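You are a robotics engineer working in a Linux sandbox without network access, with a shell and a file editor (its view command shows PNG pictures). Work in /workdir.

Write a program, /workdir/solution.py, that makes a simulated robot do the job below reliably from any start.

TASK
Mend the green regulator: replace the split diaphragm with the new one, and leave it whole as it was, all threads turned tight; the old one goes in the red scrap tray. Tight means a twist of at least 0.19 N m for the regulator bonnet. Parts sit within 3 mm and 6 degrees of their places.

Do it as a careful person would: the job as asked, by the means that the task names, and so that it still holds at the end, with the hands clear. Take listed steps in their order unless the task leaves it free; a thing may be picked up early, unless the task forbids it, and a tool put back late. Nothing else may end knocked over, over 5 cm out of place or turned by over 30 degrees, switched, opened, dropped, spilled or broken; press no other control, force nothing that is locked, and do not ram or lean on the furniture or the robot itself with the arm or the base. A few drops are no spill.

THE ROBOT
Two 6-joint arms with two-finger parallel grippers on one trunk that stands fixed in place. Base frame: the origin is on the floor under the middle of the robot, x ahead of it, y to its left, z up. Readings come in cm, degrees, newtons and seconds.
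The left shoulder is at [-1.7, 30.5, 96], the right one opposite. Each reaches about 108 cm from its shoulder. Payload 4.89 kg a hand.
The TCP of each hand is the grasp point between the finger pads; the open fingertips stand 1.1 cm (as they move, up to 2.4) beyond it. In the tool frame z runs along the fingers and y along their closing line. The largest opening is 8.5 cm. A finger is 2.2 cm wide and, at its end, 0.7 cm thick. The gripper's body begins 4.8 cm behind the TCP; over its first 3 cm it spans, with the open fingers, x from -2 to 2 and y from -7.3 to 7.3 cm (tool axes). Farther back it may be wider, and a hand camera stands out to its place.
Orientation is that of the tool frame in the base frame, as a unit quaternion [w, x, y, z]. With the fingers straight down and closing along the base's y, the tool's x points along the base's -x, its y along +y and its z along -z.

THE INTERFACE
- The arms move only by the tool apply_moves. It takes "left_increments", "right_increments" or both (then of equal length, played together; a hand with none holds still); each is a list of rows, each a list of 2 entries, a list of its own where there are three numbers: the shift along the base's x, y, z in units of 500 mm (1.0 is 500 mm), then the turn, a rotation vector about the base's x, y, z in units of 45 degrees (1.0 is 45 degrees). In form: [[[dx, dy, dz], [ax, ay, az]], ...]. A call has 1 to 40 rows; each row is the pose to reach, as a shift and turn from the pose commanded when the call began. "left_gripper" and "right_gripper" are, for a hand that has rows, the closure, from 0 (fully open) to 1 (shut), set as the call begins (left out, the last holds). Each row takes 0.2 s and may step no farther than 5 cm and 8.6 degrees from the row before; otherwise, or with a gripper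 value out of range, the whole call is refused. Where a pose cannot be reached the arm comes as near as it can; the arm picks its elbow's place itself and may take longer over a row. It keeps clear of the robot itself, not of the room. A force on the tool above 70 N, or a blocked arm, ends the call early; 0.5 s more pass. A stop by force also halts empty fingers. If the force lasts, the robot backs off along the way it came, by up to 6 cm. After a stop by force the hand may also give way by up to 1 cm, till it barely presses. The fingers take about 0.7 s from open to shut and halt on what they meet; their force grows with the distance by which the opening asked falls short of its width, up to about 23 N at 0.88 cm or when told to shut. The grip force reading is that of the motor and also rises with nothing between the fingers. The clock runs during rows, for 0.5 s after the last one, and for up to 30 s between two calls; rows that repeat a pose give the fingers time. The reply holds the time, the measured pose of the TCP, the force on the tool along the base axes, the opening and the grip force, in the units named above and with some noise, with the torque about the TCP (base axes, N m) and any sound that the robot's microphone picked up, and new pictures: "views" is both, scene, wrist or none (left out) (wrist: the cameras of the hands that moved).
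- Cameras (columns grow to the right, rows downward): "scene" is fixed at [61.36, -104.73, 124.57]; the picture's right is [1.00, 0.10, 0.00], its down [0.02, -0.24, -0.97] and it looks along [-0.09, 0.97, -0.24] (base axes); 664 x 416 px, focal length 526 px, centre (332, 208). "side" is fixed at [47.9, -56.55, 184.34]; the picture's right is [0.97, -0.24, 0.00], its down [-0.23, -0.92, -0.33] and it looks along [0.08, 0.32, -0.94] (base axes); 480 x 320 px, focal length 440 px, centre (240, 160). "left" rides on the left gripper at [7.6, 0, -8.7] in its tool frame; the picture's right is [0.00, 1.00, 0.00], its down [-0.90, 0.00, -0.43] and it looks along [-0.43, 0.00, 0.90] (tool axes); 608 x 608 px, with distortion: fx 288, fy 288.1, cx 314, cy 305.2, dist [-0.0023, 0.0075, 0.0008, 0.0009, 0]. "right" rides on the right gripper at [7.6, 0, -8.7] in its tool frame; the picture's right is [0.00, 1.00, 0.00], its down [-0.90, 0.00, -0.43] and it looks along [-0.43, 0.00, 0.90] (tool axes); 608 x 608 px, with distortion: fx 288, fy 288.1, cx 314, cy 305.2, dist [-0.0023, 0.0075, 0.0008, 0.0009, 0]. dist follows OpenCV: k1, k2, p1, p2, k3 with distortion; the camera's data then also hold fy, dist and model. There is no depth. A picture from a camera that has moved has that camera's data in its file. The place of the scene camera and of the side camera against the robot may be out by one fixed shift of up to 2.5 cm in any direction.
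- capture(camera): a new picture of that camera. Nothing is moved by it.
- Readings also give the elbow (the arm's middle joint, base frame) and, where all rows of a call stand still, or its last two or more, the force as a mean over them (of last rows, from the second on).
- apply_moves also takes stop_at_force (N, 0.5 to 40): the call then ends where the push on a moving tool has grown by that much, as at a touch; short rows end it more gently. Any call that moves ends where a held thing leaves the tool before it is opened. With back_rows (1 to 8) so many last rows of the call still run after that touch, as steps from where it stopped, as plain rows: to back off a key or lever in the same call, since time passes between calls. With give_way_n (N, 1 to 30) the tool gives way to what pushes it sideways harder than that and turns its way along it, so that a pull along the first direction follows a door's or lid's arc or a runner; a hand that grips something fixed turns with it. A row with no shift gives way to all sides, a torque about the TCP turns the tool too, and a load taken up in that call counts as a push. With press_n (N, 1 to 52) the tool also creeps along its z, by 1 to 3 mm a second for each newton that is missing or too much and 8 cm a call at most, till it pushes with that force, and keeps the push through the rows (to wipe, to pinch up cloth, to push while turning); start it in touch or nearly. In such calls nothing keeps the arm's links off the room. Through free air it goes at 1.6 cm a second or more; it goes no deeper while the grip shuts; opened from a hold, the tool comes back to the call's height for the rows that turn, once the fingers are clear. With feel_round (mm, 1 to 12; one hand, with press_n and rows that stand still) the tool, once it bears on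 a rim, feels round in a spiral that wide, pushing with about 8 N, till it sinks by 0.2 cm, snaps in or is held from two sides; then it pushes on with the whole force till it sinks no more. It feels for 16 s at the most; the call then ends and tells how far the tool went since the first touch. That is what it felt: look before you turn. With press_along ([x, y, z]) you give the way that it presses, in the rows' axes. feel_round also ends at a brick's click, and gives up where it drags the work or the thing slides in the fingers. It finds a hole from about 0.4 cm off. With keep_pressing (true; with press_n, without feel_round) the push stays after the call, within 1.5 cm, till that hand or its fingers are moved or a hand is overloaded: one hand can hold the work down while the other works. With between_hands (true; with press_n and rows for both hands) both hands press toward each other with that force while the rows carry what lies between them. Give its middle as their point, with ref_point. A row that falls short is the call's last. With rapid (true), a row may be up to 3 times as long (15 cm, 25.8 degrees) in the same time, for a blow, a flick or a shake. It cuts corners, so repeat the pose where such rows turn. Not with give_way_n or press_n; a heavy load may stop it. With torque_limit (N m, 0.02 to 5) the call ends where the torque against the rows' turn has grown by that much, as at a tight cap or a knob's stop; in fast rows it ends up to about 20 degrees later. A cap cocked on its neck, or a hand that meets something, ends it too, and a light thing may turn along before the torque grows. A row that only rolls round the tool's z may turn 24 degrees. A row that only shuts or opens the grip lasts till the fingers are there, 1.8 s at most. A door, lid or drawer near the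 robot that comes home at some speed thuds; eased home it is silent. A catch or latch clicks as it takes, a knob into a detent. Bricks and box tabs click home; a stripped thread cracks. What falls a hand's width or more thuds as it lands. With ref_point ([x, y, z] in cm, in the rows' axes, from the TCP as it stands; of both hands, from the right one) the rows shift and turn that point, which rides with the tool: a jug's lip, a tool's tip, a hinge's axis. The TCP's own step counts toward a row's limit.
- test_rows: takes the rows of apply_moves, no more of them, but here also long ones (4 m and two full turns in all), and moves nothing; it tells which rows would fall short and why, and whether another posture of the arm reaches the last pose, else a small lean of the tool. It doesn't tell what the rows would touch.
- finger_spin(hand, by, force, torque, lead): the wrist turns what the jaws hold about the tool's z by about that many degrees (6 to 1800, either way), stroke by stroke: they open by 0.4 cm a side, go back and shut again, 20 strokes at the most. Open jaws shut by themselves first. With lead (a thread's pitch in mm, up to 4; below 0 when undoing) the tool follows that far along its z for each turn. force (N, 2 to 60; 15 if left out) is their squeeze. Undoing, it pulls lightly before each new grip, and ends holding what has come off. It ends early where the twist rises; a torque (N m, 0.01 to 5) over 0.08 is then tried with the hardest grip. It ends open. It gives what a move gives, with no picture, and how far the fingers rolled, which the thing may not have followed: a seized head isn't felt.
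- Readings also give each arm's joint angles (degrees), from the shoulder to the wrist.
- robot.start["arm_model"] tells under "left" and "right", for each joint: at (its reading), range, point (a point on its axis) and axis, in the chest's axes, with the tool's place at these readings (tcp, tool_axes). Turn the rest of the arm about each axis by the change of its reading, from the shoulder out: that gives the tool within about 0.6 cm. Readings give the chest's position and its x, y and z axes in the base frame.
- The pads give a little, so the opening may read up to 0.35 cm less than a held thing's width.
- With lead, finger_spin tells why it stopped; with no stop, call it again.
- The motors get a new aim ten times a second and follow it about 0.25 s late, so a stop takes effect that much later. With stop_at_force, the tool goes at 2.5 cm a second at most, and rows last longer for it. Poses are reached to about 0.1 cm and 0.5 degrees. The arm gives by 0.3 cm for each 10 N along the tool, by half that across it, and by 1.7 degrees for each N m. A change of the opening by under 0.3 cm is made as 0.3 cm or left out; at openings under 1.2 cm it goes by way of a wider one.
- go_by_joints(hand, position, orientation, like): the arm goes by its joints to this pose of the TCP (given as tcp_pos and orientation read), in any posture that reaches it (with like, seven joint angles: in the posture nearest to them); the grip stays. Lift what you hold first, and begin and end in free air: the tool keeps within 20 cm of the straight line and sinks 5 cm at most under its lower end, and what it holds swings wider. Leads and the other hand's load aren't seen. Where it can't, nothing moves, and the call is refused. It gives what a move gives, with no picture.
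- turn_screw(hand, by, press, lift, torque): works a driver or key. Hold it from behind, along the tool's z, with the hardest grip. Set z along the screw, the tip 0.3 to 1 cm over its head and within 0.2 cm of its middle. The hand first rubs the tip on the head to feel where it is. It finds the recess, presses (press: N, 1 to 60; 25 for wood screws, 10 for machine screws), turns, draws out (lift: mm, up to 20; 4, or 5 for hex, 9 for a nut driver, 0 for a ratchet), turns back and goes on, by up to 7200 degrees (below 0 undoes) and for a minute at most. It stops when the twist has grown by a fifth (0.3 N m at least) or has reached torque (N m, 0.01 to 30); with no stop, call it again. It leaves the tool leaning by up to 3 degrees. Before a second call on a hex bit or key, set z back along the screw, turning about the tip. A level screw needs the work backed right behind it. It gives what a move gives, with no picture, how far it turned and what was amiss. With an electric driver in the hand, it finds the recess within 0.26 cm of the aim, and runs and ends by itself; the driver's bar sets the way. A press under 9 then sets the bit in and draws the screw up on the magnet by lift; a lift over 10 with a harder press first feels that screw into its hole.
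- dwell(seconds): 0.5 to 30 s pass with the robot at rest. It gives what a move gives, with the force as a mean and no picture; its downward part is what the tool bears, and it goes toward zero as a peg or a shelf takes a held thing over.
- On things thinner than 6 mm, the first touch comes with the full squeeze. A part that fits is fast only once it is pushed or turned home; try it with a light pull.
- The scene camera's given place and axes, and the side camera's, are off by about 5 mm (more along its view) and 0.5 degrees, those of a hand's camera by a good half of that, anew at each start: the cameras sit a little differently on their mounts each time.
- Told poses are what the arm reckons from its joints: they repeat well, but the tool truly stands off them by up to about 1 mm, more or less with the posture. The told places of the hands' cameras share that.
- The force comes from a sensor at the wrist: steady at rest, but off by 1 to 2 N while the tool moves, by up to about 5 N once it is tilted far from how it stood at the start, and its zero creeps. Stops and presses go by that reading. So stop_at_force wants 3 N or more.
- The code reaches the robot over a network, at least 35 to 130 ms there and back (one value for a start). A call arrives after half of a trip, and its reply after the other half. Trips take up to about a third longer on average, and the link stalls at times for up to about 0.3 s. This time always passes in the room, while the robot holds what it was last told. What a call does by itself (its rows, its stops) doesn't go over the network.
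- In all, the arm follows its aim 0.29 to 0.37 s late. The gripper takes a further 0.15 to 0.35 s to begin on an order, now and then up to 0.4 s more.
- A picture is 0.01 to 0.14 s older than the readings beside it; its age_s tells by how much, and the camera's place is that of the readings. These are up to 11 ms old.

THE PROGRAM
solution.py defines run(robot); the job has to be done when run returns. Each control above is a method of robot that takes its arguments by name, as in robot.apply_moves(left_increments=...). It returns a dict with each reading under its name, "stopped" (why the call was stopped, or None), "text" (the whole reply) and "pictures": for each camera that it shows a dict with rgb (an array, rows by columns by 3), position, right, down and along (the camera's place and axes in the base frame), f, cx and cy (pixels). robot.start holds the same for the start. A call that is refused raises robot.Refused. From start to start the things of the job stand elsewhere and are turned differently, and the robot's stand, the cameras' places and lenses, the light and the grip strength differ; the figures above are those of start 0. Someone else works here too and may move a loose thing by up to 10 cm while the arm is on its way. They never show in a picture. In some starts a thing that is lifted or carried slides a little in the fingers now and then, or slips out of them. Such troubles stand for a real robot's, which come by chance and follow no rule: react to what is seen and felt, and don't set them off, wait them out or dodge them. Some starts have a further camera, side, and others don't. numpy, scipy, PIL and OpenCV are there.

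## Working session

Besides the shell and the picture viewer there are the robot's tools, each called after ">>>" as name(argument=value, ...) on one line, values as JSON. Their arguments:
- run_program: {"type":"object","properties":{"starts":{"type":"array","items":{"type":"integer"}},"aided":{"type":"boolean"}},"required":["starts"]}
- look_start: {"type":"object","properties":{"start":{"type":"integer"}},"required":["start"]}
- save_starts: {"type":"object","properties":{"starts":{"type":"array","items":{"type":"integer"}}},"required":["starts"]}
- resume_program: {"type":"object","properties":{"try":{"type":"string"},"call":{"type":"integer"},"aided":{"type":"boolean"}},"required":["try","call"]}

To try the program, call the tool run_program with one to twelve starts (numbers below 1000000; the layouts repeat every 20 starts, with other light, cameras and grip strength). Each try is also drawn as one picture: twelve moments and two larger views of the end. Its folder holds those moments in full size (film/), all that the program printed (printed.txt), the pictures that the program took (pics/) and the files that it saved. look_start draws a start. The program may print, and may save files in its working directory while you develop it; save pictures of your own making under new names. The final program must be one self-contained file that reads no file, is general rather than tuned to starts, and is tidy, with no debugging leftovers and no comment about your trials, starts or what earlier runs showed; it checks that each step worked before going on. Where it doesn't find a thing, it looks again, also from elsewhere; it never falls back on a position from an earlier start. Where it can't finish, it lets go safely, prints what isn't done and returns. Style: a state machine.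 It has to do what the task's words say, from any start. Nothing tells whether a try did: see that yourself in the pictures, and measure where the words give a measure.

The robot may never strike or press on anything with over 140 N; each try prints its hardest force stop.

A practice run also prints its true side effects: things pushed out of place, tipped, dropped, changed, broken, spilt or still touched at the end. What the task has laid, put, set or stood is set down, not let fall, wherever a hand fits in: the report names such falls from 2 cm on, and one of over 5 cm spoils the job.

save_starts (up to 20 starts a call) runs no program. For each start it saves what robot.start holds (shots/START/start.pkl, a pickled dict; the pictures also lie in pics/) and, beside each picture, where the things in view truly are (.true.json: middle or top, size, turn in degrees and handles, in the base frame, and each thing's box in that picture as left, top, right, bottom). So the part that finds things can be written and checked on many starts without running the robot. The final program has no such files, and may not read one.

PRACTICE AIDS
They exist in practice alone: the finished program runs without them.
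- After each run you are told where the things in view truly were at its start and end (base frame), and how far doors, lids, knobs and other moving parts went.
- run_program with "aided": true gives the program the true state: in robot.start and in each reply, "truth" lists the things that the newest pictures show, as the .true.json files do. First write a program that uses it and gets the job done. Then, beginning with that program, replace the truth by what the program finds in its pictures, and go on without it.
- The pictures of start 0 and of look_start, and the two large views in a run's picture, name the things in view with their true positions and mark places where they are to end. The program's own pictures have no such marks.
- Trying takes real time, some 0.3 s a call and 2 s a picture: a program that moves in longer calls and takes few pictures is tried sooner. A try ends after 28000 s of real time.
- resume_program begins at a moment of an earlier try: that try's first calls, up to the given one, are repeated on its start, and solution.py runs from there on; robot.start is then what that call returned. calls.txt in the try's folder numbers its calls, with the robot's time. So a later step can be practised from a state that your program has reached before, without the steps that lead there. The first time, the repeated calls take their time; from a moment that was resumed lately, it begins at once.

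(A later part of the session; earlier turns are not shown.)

View /workdir/dev/m_scene.png

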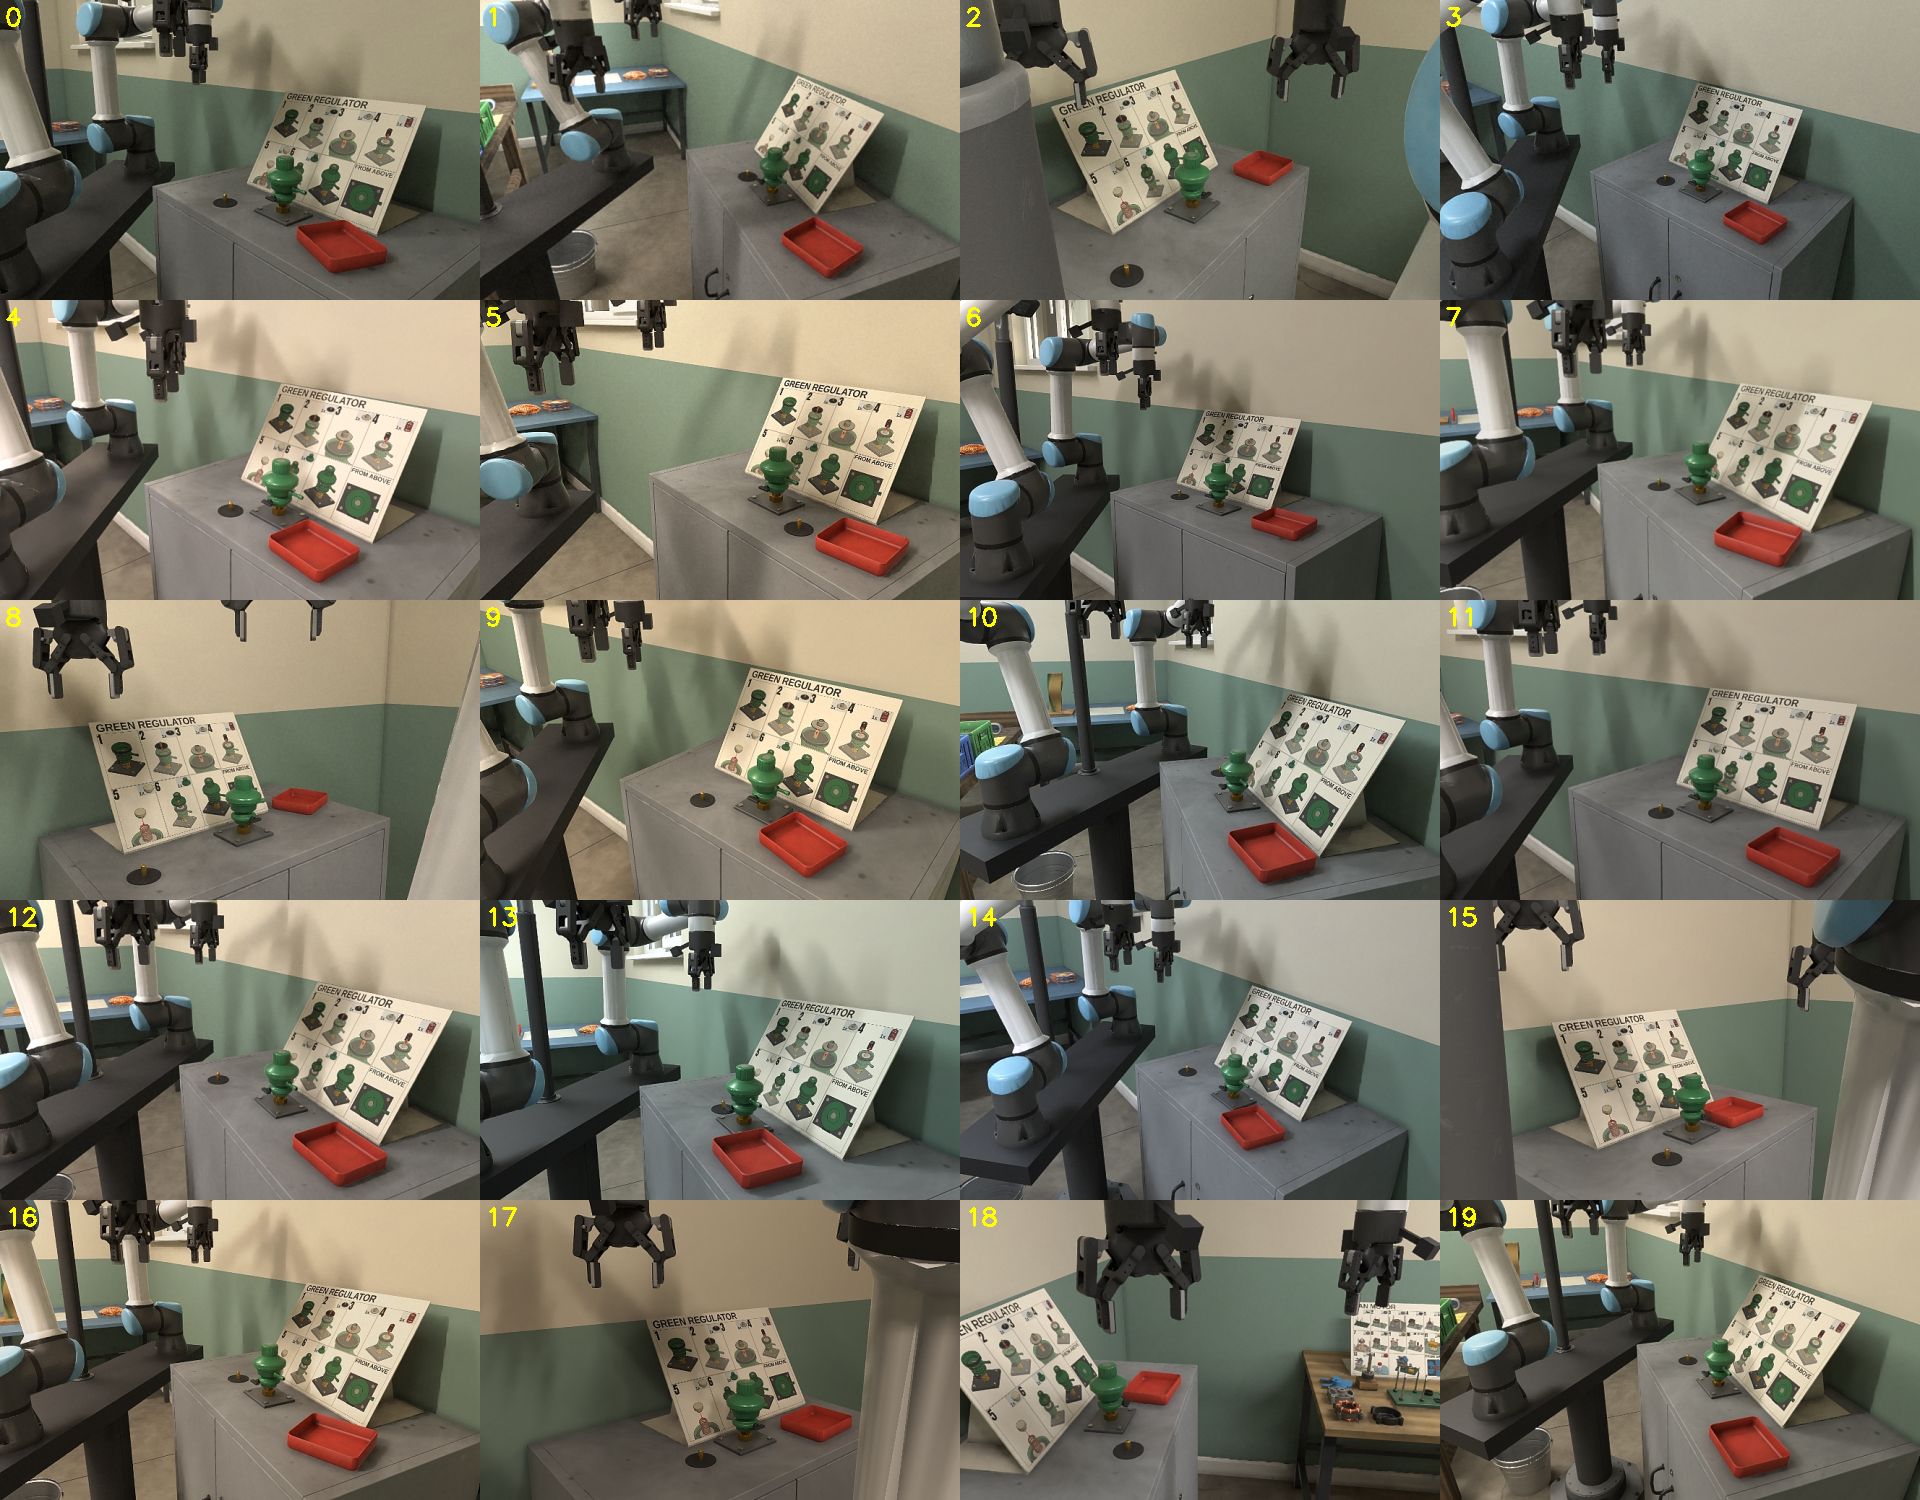

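View /workdir/dev/m_side.png

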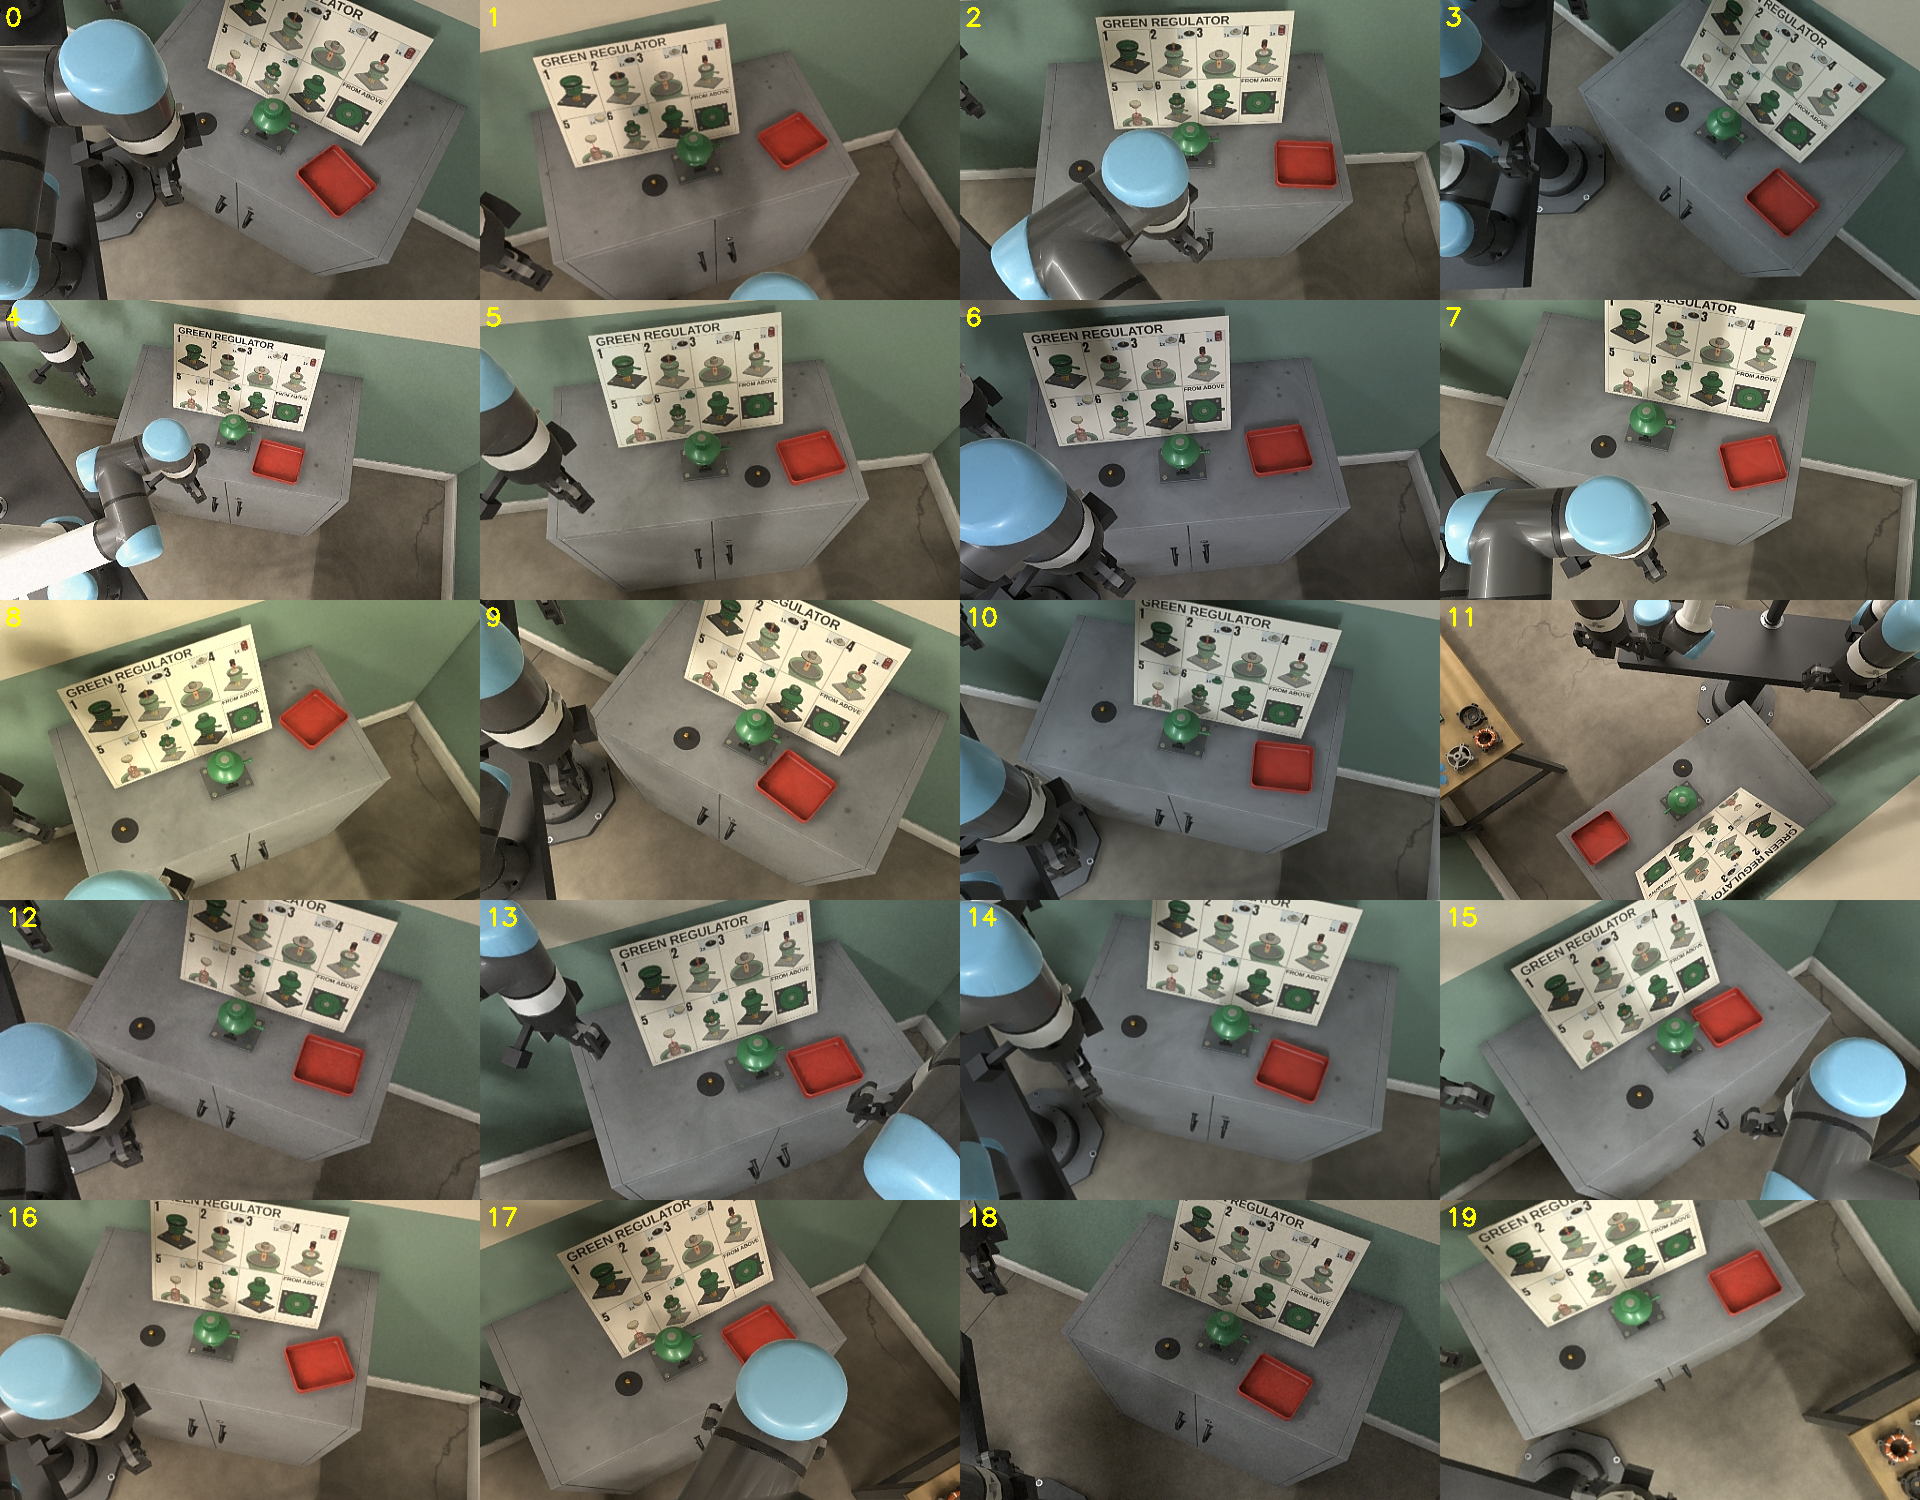

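View /workdir/dev/m_right.png

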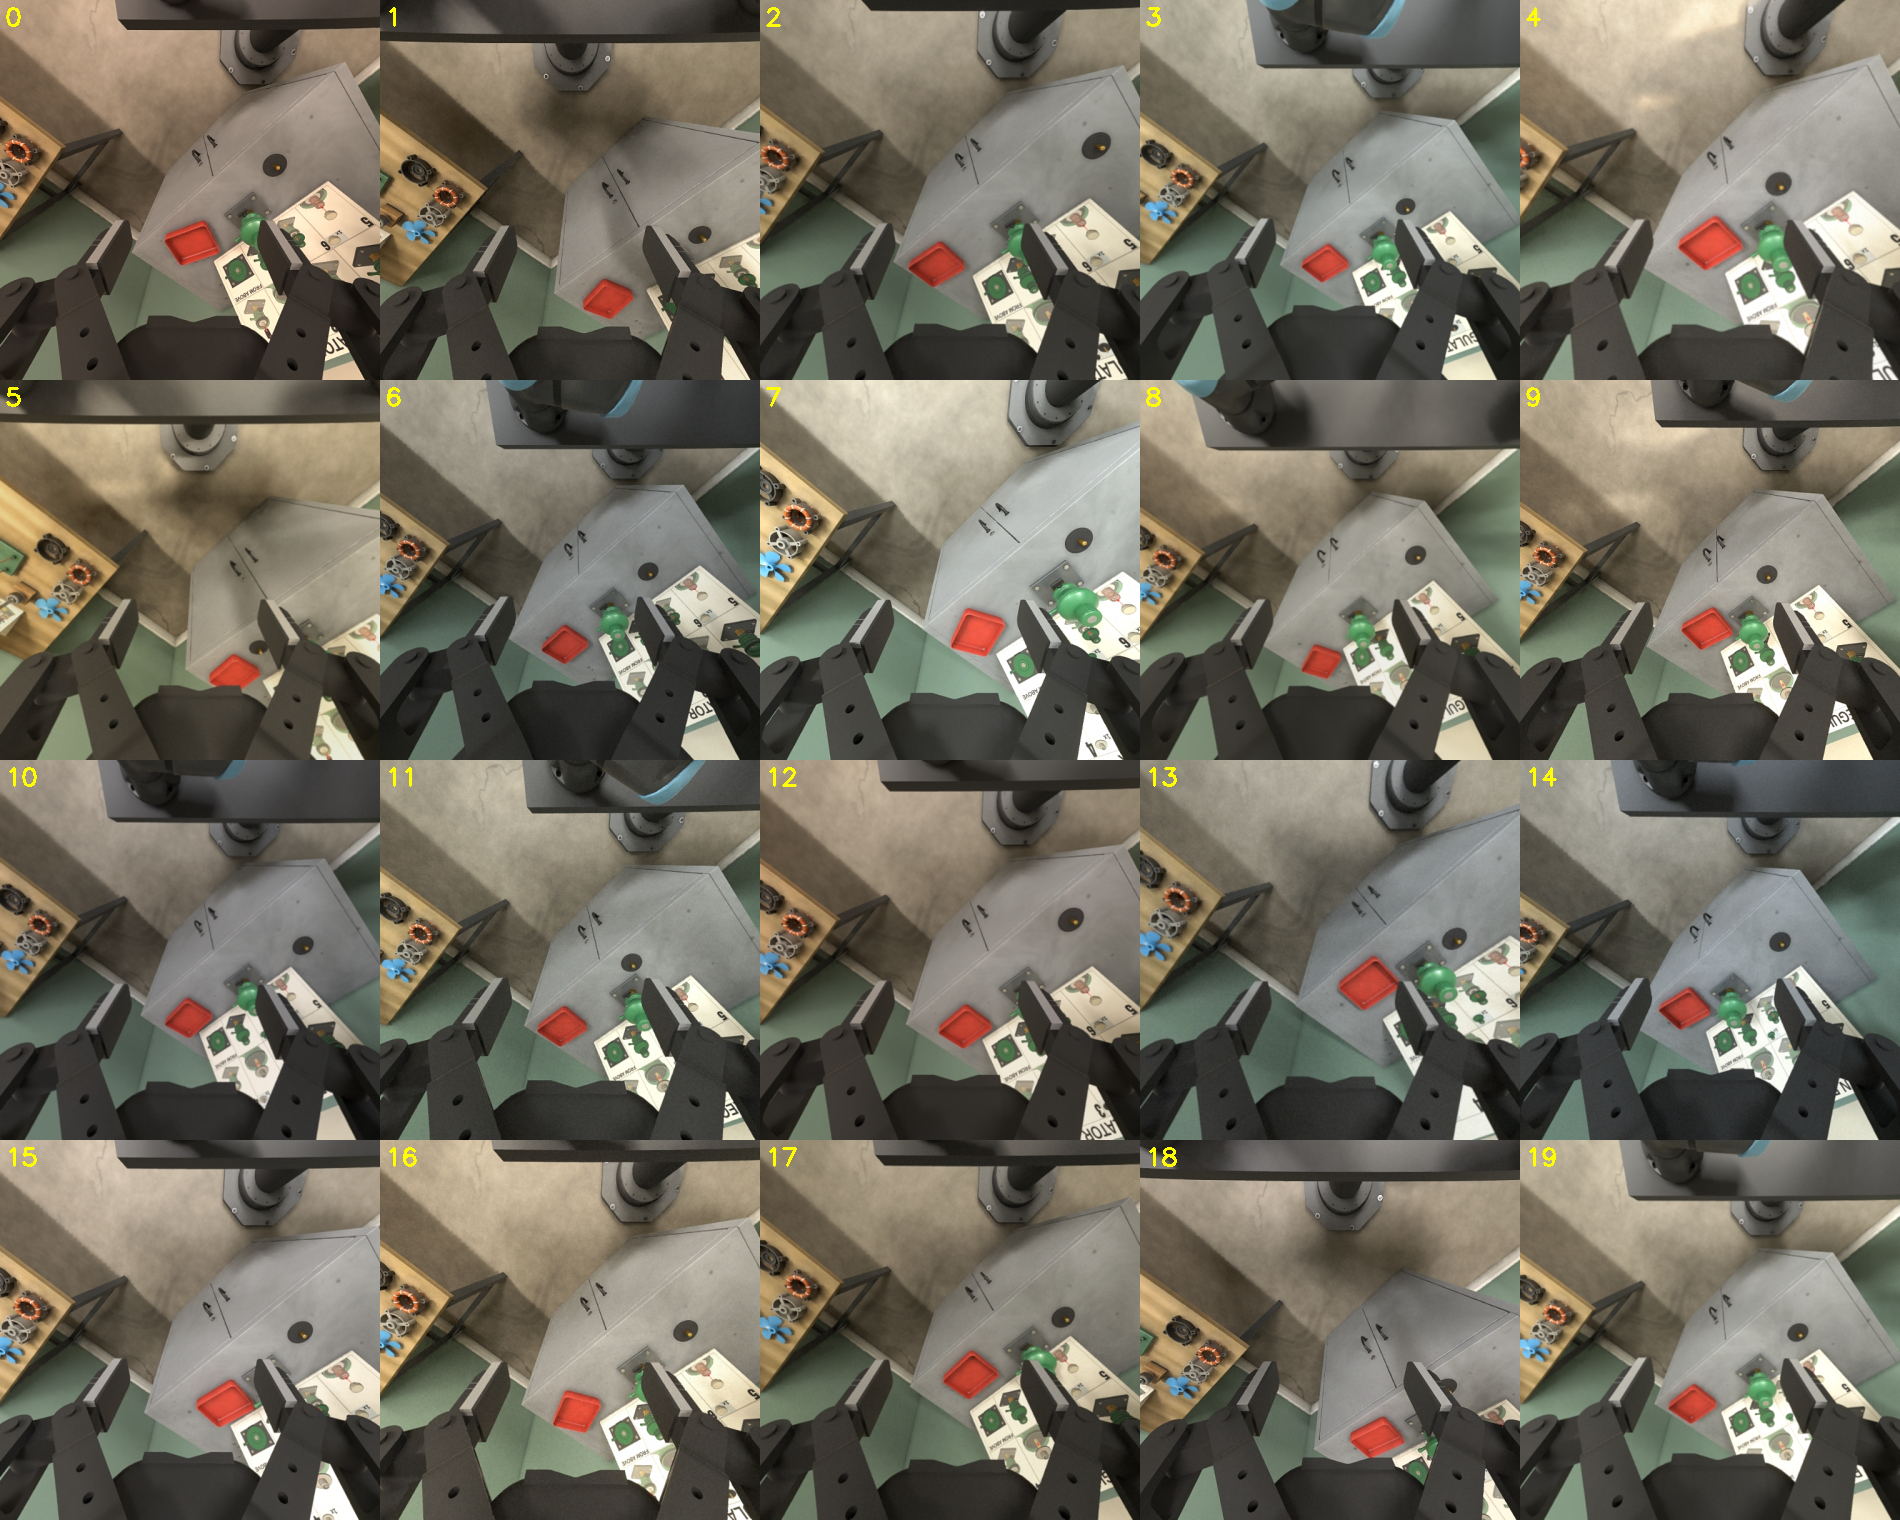

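```bash
cd /workdir; cat > dev/lib.py <<'E'
import numpy as np, cv2, pickle
from scipy.spatial.transform import Rotation as Rot

def down(yaw, tilt=0.0):
    """fingers down; yaw about z; tilt pitches the fingers forward"""
    return Rot.from_euler('z', yaw, degrees=True) * Rot.from_euler('y', 180 - tilt, degrees=True)

class Arm:
    def __init__(s, robot, hand):
        s.r, s.h, s.last = robot, hand, robot.start
        s.sync()
    def sync(s):
        s.p = np.array(s.last[s.h + '_tcp_pos'], float)
        q = s.last[s.h + '_orientation']
        s.R = Rot.from_quat([q[1], q[2], q[3], q[0]])
    def show(s, tag=''):
        l, h = s.last, s.h
        print(tag, 't', l['t'], 'p', l[h+'_tcp_pos'], 'q', l[h+'_orientation'], 'F', l[h+'_force'], 'T', l[h+'_ft_torque'], 'w', l[h+'_width'], 'g', l[h+'_grasp_force'], 'j', l[h+'_joint angles'], 'stop', l['stopped'])
    def go(s, p=None, R=None, grip=None, step=4.0, astep=8.0, hold=0, **kw):
        p = s.p if p is None else np.array(p, float)
        R = s.R if R is None else R
        while True:
            d = p - s.p
            rv = (R * s.R.inv()).as_rotvec(degrees=True)
            n = max(1, int(np.ceil(max(np.linalg.norm(d) / step, np.linalg.norm(rv) / astep))))
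            m = min(n, 40 - hold)
            rows = [[list(d * (i + 1) / n / 50), list(rv * (i + 1) / n / 45)] for i in range(m)]
            rows += [rows[-1]] * hold
            a = {s.h + '_increments': rows}
            if grip is not None: a[s.h + '_gripper'] = grip
            s.last = s.r.apply_moves(**a, **kw)
            s.p = s.p + d * m / n
            s.R = Rot.from_rotvec(rv * m / n, degrees=True) * s.R
            if s.last['stopped'] or 'press_n' in kw or 'give_way_n' in kw:
                s.sync(); break
            if m == n: break
        return s.last
    def pic(s, name=None, cam=None):
        r = s.r.capture(camera=cam or s.h)
        p = r['pictures'][cam or s.h]
        if name:
            cv2.imwrite(name + '.png', p['rgb'][:, :, ::-1])
            pickle.dump((p, {k: v for k, v in s.last.items() if k != 'pictures'}, r.get('truth')), open(name + '.pkl', 'wb'))
        return p
    def cam_to(s, c, R, **kw):
        return s.go(np.array(c) - R.apply([7.6, 0, -8.7]), R, **kw)
E
cat dev/lib.py > solution.py; cat >> solution.py <<'E'

def run(robot):
    print(robot.start.get('truth'))
    a = Arm(robot, 'right')
    c = np.array([74.8, -9.0, 103.3]); f = np.array([1, 1, 0]) / 2**.5; l = np.array([-1, 1, 0]) / 2**.5
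    R = down(45, 10)
    a.go([50, -30, 127], R); a.show()
    a.cam_to(c - 19 * f + [0, 0, 24], R); a.show(); a.pic('l0')
    for i, s in enumerate([-14, -5, 5, 14]):
        a.cam_to(c - 16 * f + s * l + [0, 0, 21], down(45, 5)); a.show(); a.pic('l%d' % (i + 1))
    b = np.array([63.5, -21.4, 104.1])
    a.go(b + [0, 0, 12], down(45)); a.show(); a.pic('b0')
    a.go(b + [0, 0, 4], down(45)); a.show(); a.pic('b1')
    print(a.last['text'])
E
```

```text
(no output)
```

>>> run_program(starts=[0], aided=true)

```text
start 0: the program ran to its end; ended at 15 s after 15 calls; force stops 0; side effects: none; picture: runs/002_start0/film.png
truly, at the start (base frame, cm): new diaphragm middle [48.9, -16.0, 91.2], turned -149.0 degrees; regulator bonnet middle [63.5, -21.4, 101.5], turned -45.0 degrees; red scrap tray top [74.0, -37.9, 90.4], turned -66.0 degrees; regulator leaflet middle [74.8, -9.0, 103.3], turned -45.0 degrees
truly, at the end (base frame, cm): new diaphragm middle [48.9, -16.0, 91.2], turned -149.0 degrees; regulator bonnet middle [63.5, -21.4, 101.5], turned -45.0 degrees; red scrap tray top [74.0, -37.9, 90.4], turned -66.0 degrees; regulator leaflet middle [74.8, -9.0, 103.3], turned -45.0 degrees; red scrap tray middle [74.0, -37.9, 91.5], turned -66.0 degrees
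.4]}, {'name': 'regulator bonnet', 'centre': [63.5, -21.4, 101.5], 'size': [8.3, 8.3, 5.2], 'yaw': -45.0, 'tilt': 0, 'foot_top_z': [98.9, 104.1]}, {'name': 'red scrap tray', 'top': [74.0, -37.9, 90.4], 'size': [13.0, 11.0], 'yaw': -66.0}, {'name': 'regulator leaflet', 'centre': [74.8, -9.0, 103.3], 'size': [42.0, 19.3, 26.5], 'yaw': -45.0, 'tilt': 0, 'foot_top_z': [90.0, 116.5]}]
 t 2.0 p [50.01, -29.94, 127.0] q [0.08, -0.38, 0.921, 0.034] F [0.6, 0.6, 0.3] T [-0.09, 0.09, 0.0] w 8.53 g 0.0 j [-6.1, -10.1, 0.0, 82.4, 78.6, 82.2, -50.6] stop None
 t 4.8 p [67.72, -16.05, 120.05] q [0.081, -0.38, 0.921, 0.034] F [0.3, 0.8, 0.3] T [-0.11, 0.05, 0.0] w 8.53 g 0.2 j [9.1, 17.8, 0.0, 63.4, 89.4, 84.1, -35.3] stop None
 t 6.6 p [79.22, -24.38, 116.28] q [0.04, -0.381, 0.924, 0.016] F [0.5, 0.8, 0.4] T [-0.12, 0.06, 0.01] w 8.53 g 0.1 j [2.2, 34.6, 0.0, 42.4, 80.6, 86.7, -42.5] stop None
 t 8.0 p [72.9, -17.99, 116.29] q [0.04, -0.381, 0.924, 0.016] F [0.0, 0.3, 0.2] T [-0.04, 0.0, 0.0] w 8.53 g 0.1 j [7.9, 26.7, 0.0, 54.9, 85.6, 87.1, -36.8] stop None
 t 10.4 p [65.92, -10.87, 116.24] q [0.04, -0.381, 0.924, 0.016] F [0.2, 0.5, 0.7] T [-0.07, 0.04, 0.01] w 8.53 g 0.1 j [15.1, 20.9, 0.0, 63.4, 88.6, 87.6, -29.6] stop None
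 t 11.9 p [59.52, -4.54, 116.28] q [0.04, -0.381, 0.924, 0.016] F [0.0, 0.5, 0.6] T [-0.08, -0.01, 0.0] w 8.53 g 0.0 j [22.5, 17.5, 0.0, 68.0, 90.1, 88.2, -22.3] stop None
 t 13.8 p [63.52, -21.47, 116.09] q [-0.001, -0.382, 0.924, -0.001] F [0.2, 0.0, -0.1] T [-0.03, 0.04, 0.0] w 8.53 g 0.0 j [7.0, 14.3, 0.0, 71.1, 85.4, 90.1, -37.9] stop None
 t 15.0 p [63.61, -21.4, 108.07] q [-0.001, -0.382, 0.924, -0.001] F [-0.1, 0.1, 0.2] T [0.0, -0.02, 0.01] w 8.53 g 0.1 j [7.0, 14.7, 0.0, 82.3, 97.0, 90.0, -37.9] stop None
t: 15.0
left_tcp_pos: [38.58, 4.12, 119.64]
left_orientation: [0.0, 0.001, 1.0, -0.001]
left_force: [0.1, 0.3, -0.3]
left_ft_torque: [-0.04, 0.02, 0.03]
left_width: 8.53
left_grasp_force: 0.1
left_joint angles: [33.7, -1.0, 0.0, 83.2, 82.2, 90.0, 33.7]
left_elbow: [5.0, 41.8, 138.5]
right_tcp_pos: [63.61, -21.4, 108.07]
right_orientation: [-0.001, -0.382, 0.924, -0.001]
right_force: [-0.1, 0.1, 0.2]
right_ft_torque: [0.0, -0.02, 0.01]
right_width: 8.53
right_grasp_force: 0.1
right_joint angles: [7.0, 14.7, 0.0, 82.3, 97.0, 90.0, -37.9]
right_elbow: [16.59, -39.99, 137.11]
right joints allow a turn about the tool's z of: [210.0, -130.0]
chest position: [-0.03, 0.0, 95.99]
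chest axes: [[1.0, 0.0, 0.0], [0.0, 1.0, 0.0], [0.0, 0.0, 1.0]]
```

```bash
cd /workdir; ls runs/002_start0 runs/002_start0/*/; cat runs/002_start0/calls.txt; cd runs/002_start0; python3 -c "
import cv2,numpy as np,glob
f=lambda n:cv2.imread(glob.glob('**/'+n+'.png',recursive=True)[0])
cv2.imwrite('/workdir/dev/a.png',np.vstack([np.hstack([f('l0'),f('l1'),f('l2')]),np.hstack([f('l3'),f('b0'),f('b1')])]))"
```

```text
runs/002_start0:
b0.pkl
b0.png
b1.pkl
b1.png
calls.txt
film
film.png
l0.pkl
l0.png
l1.pkl
l1.png
l2.pkl
l2.png
l3.pkl
l3.png
l4.pkl
l4.png
pics
printed.txt
solution.py

runs/002_start0/film/:
00_0s.png
01_0s.png
02_7s.png
03_7s.png
04_7s.png
05_7s.png
06_12s.png
07_12s.png
08_12s.png
09_12s.png
10_15s.png
11_15s.png

runs/002_start0/pics/:
000_left.json
000_left.png
000_right.json
000_right.png
000_scene.json
000_scene.png
000_side.json
000_side.png
003_right.json
003_right.png
006_right.json
006_right.png
008_right.json
008_right.png
010_right.json
010_right.png
013_right.json
013_right.png
015_right.json
015_right.png
017_right.json
017_right.png
1 2.0 s apply_moves
2 4.8 s apply_moves
3 4.9 s capture
4 6.6 s apply_moves
5 6.7 s capture
6 8.0 s apply_moves
7 8.1 s capture
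8 10.4 s apply_moves
9 10.4 s capture
10 11.9 s apply_moves
11 12.0 s capture
12 13.8 s apply_moves
13 13.8 s capture
14 15.0 s apply_moves
15 15.0 s capture
```

View /workdir/dev/a.png

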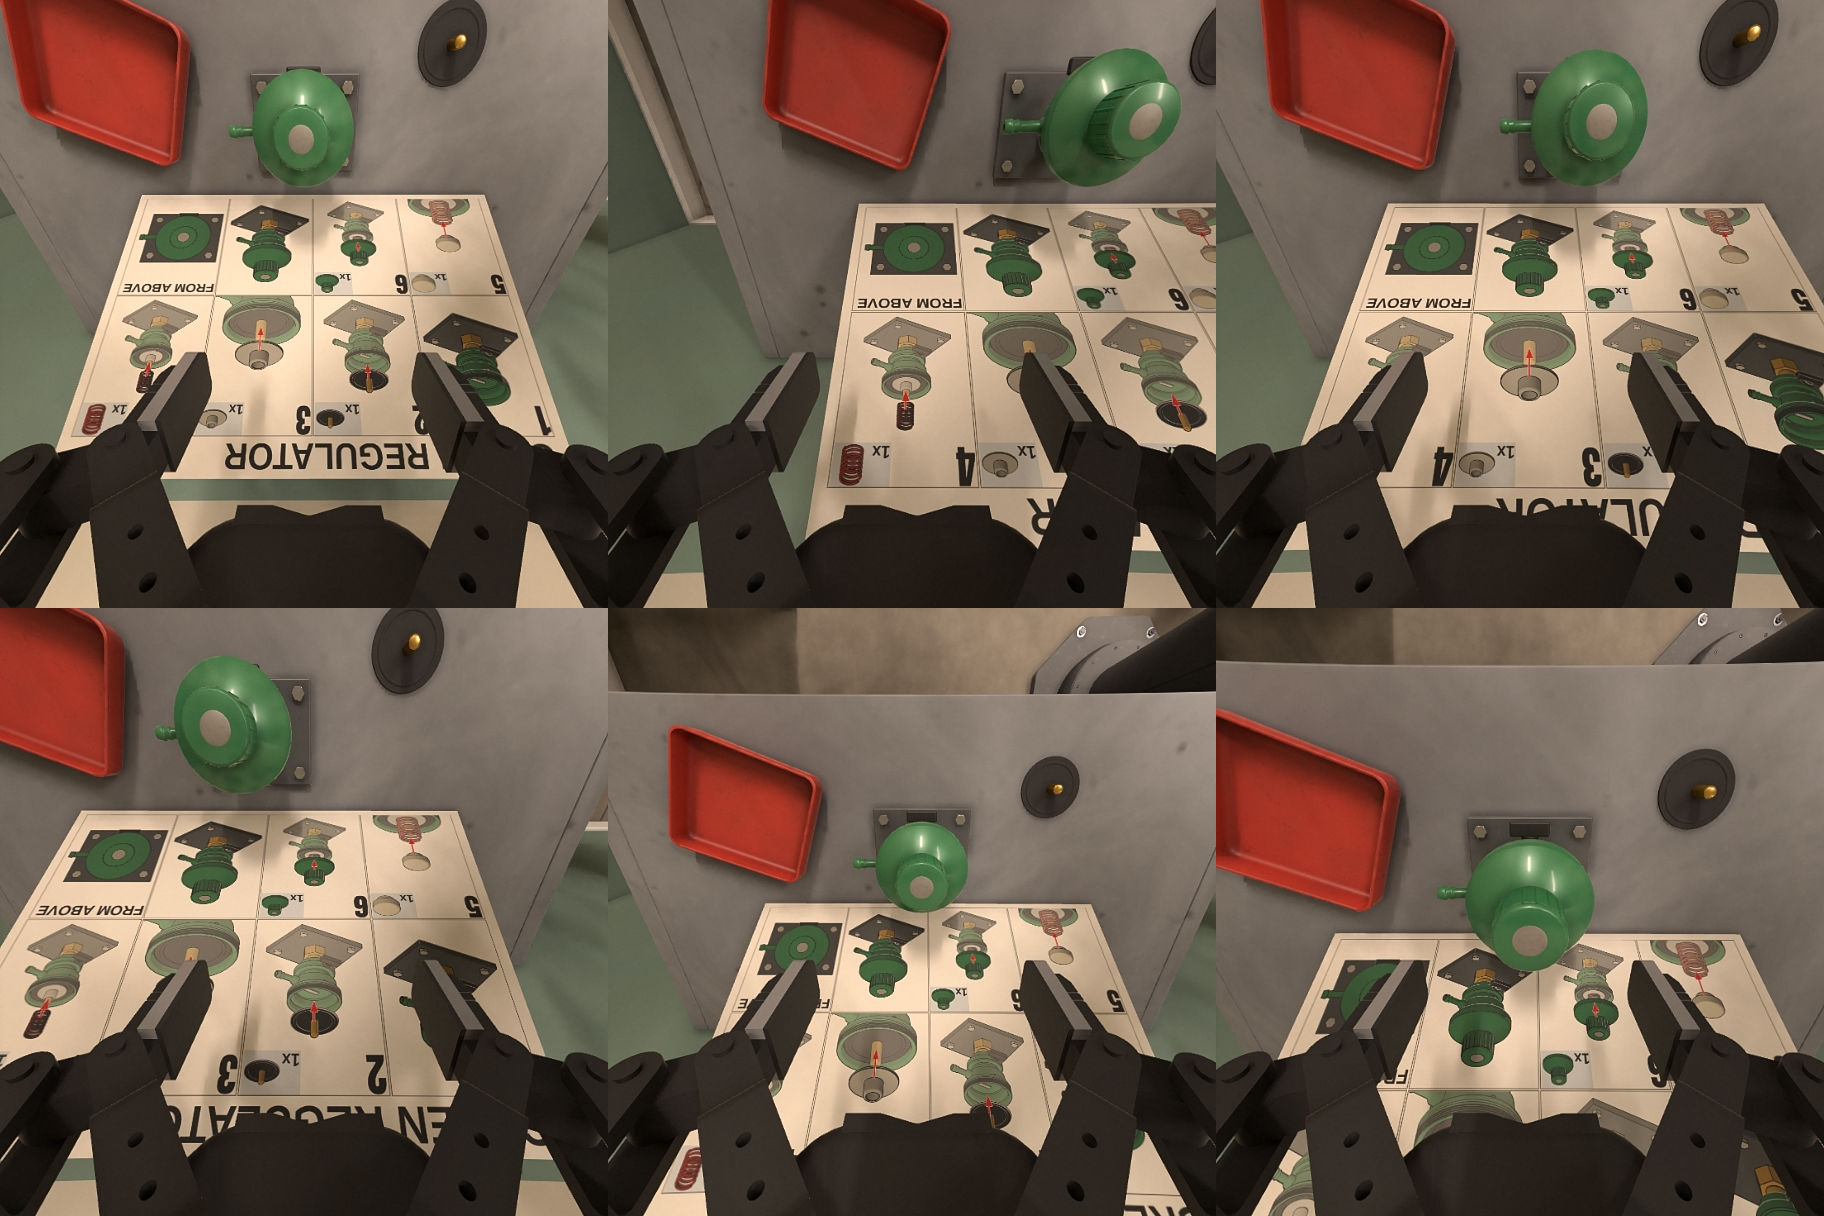

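```bash
cd /workdir/runs/002_start0; python3 -c "
import cv2,numpy as np,glob
f=lambda n:cv2.imread(n+'.png')
def z(n,x,y,w=150):
    return cv2.resize(cv2.rotate(f(n)[y-w//2:y+w//2,x-w//2:x+w//2],cv2.ROTATE_180),(600,600),interpolation=cv2.INTER_CUBIC)
cv2.imwrite('/workdir/dev/a.png',np.vstack([np.hstack([z('l4',315,380),z('l3',315,380),z('l2',315,365)]),np.hstack([z('l1',295,385),z('l4',300,255),z('l3',315,255)])]))"
```

```text
(no output)
```

View /workdir/dev/a.png

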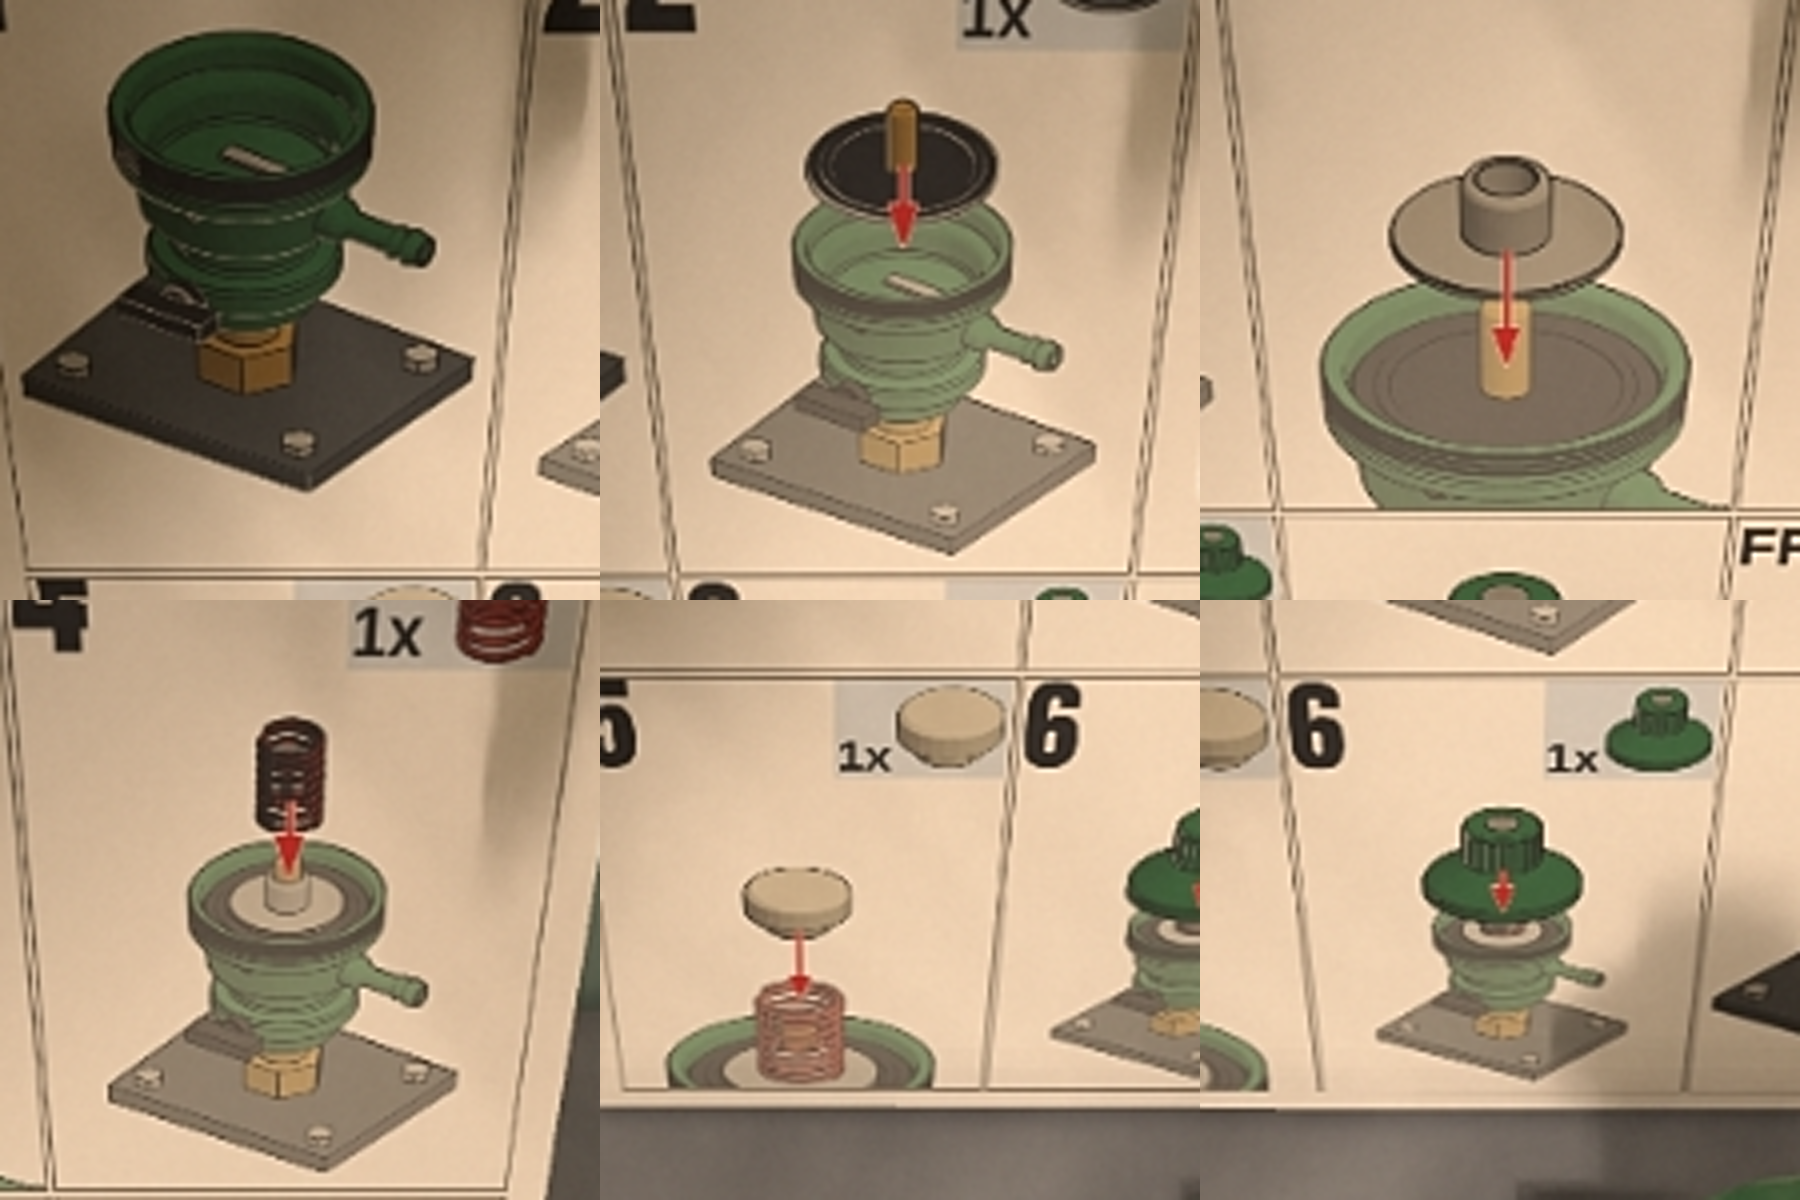

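```bash
cd /workdir; cat dev/lib.py > solution.py; cat >> solution.py <<'E'

def run(robot):
    a = Arm(robot, 'right')
    v = np.array([1, 1, 0]) / 2**.5; u = np.array([1, -1, 0]) / 2**.5
    b = np.array([63.5, -21.4, 0]); Z = np.array([0, 0, 1.])
    R = down(45)
    a.go(b - 25 * u - 6 * v + 115 * Z, R)
    for g in [0, 0.3, 0.5, 0.65, 0.8, 0.9, 1.0]:
        a.go(b - 25 * u - 6 * v + 93.2 * Z, R, grip=g, hold=4); a.show('above %.2f' % g)
        a.go(b - 25 * u - 6 * v + 90.5 * Z, R, stop_at_force=4, step=0.15); a.show('touch %.2f' % g)
        a.last = robot.dwell(seconds=0.6); a.show('   dwell')
    a.go(b - 25 * u - 6 * v + 112 * Z, R, grip=0.3)
    a.go(b + 112 * Z)
    a.go(b + 104.4 * Z, hold=2); a.show(); a.pic('g0'); a.pic('g0s', 'scene')
    a.go(grip=1.0, hold=6); a.show('grip'); a.pic('g1')
    a.last = robot.finger_spin(hand='right', by=-360, force=40, lead=-2); a.sync(); print(a.last['text']); a.pic('g2'); a.pic('g2s', 'scene')
    print(a.last.get('truth'))
E
```

```text
(no output)
```

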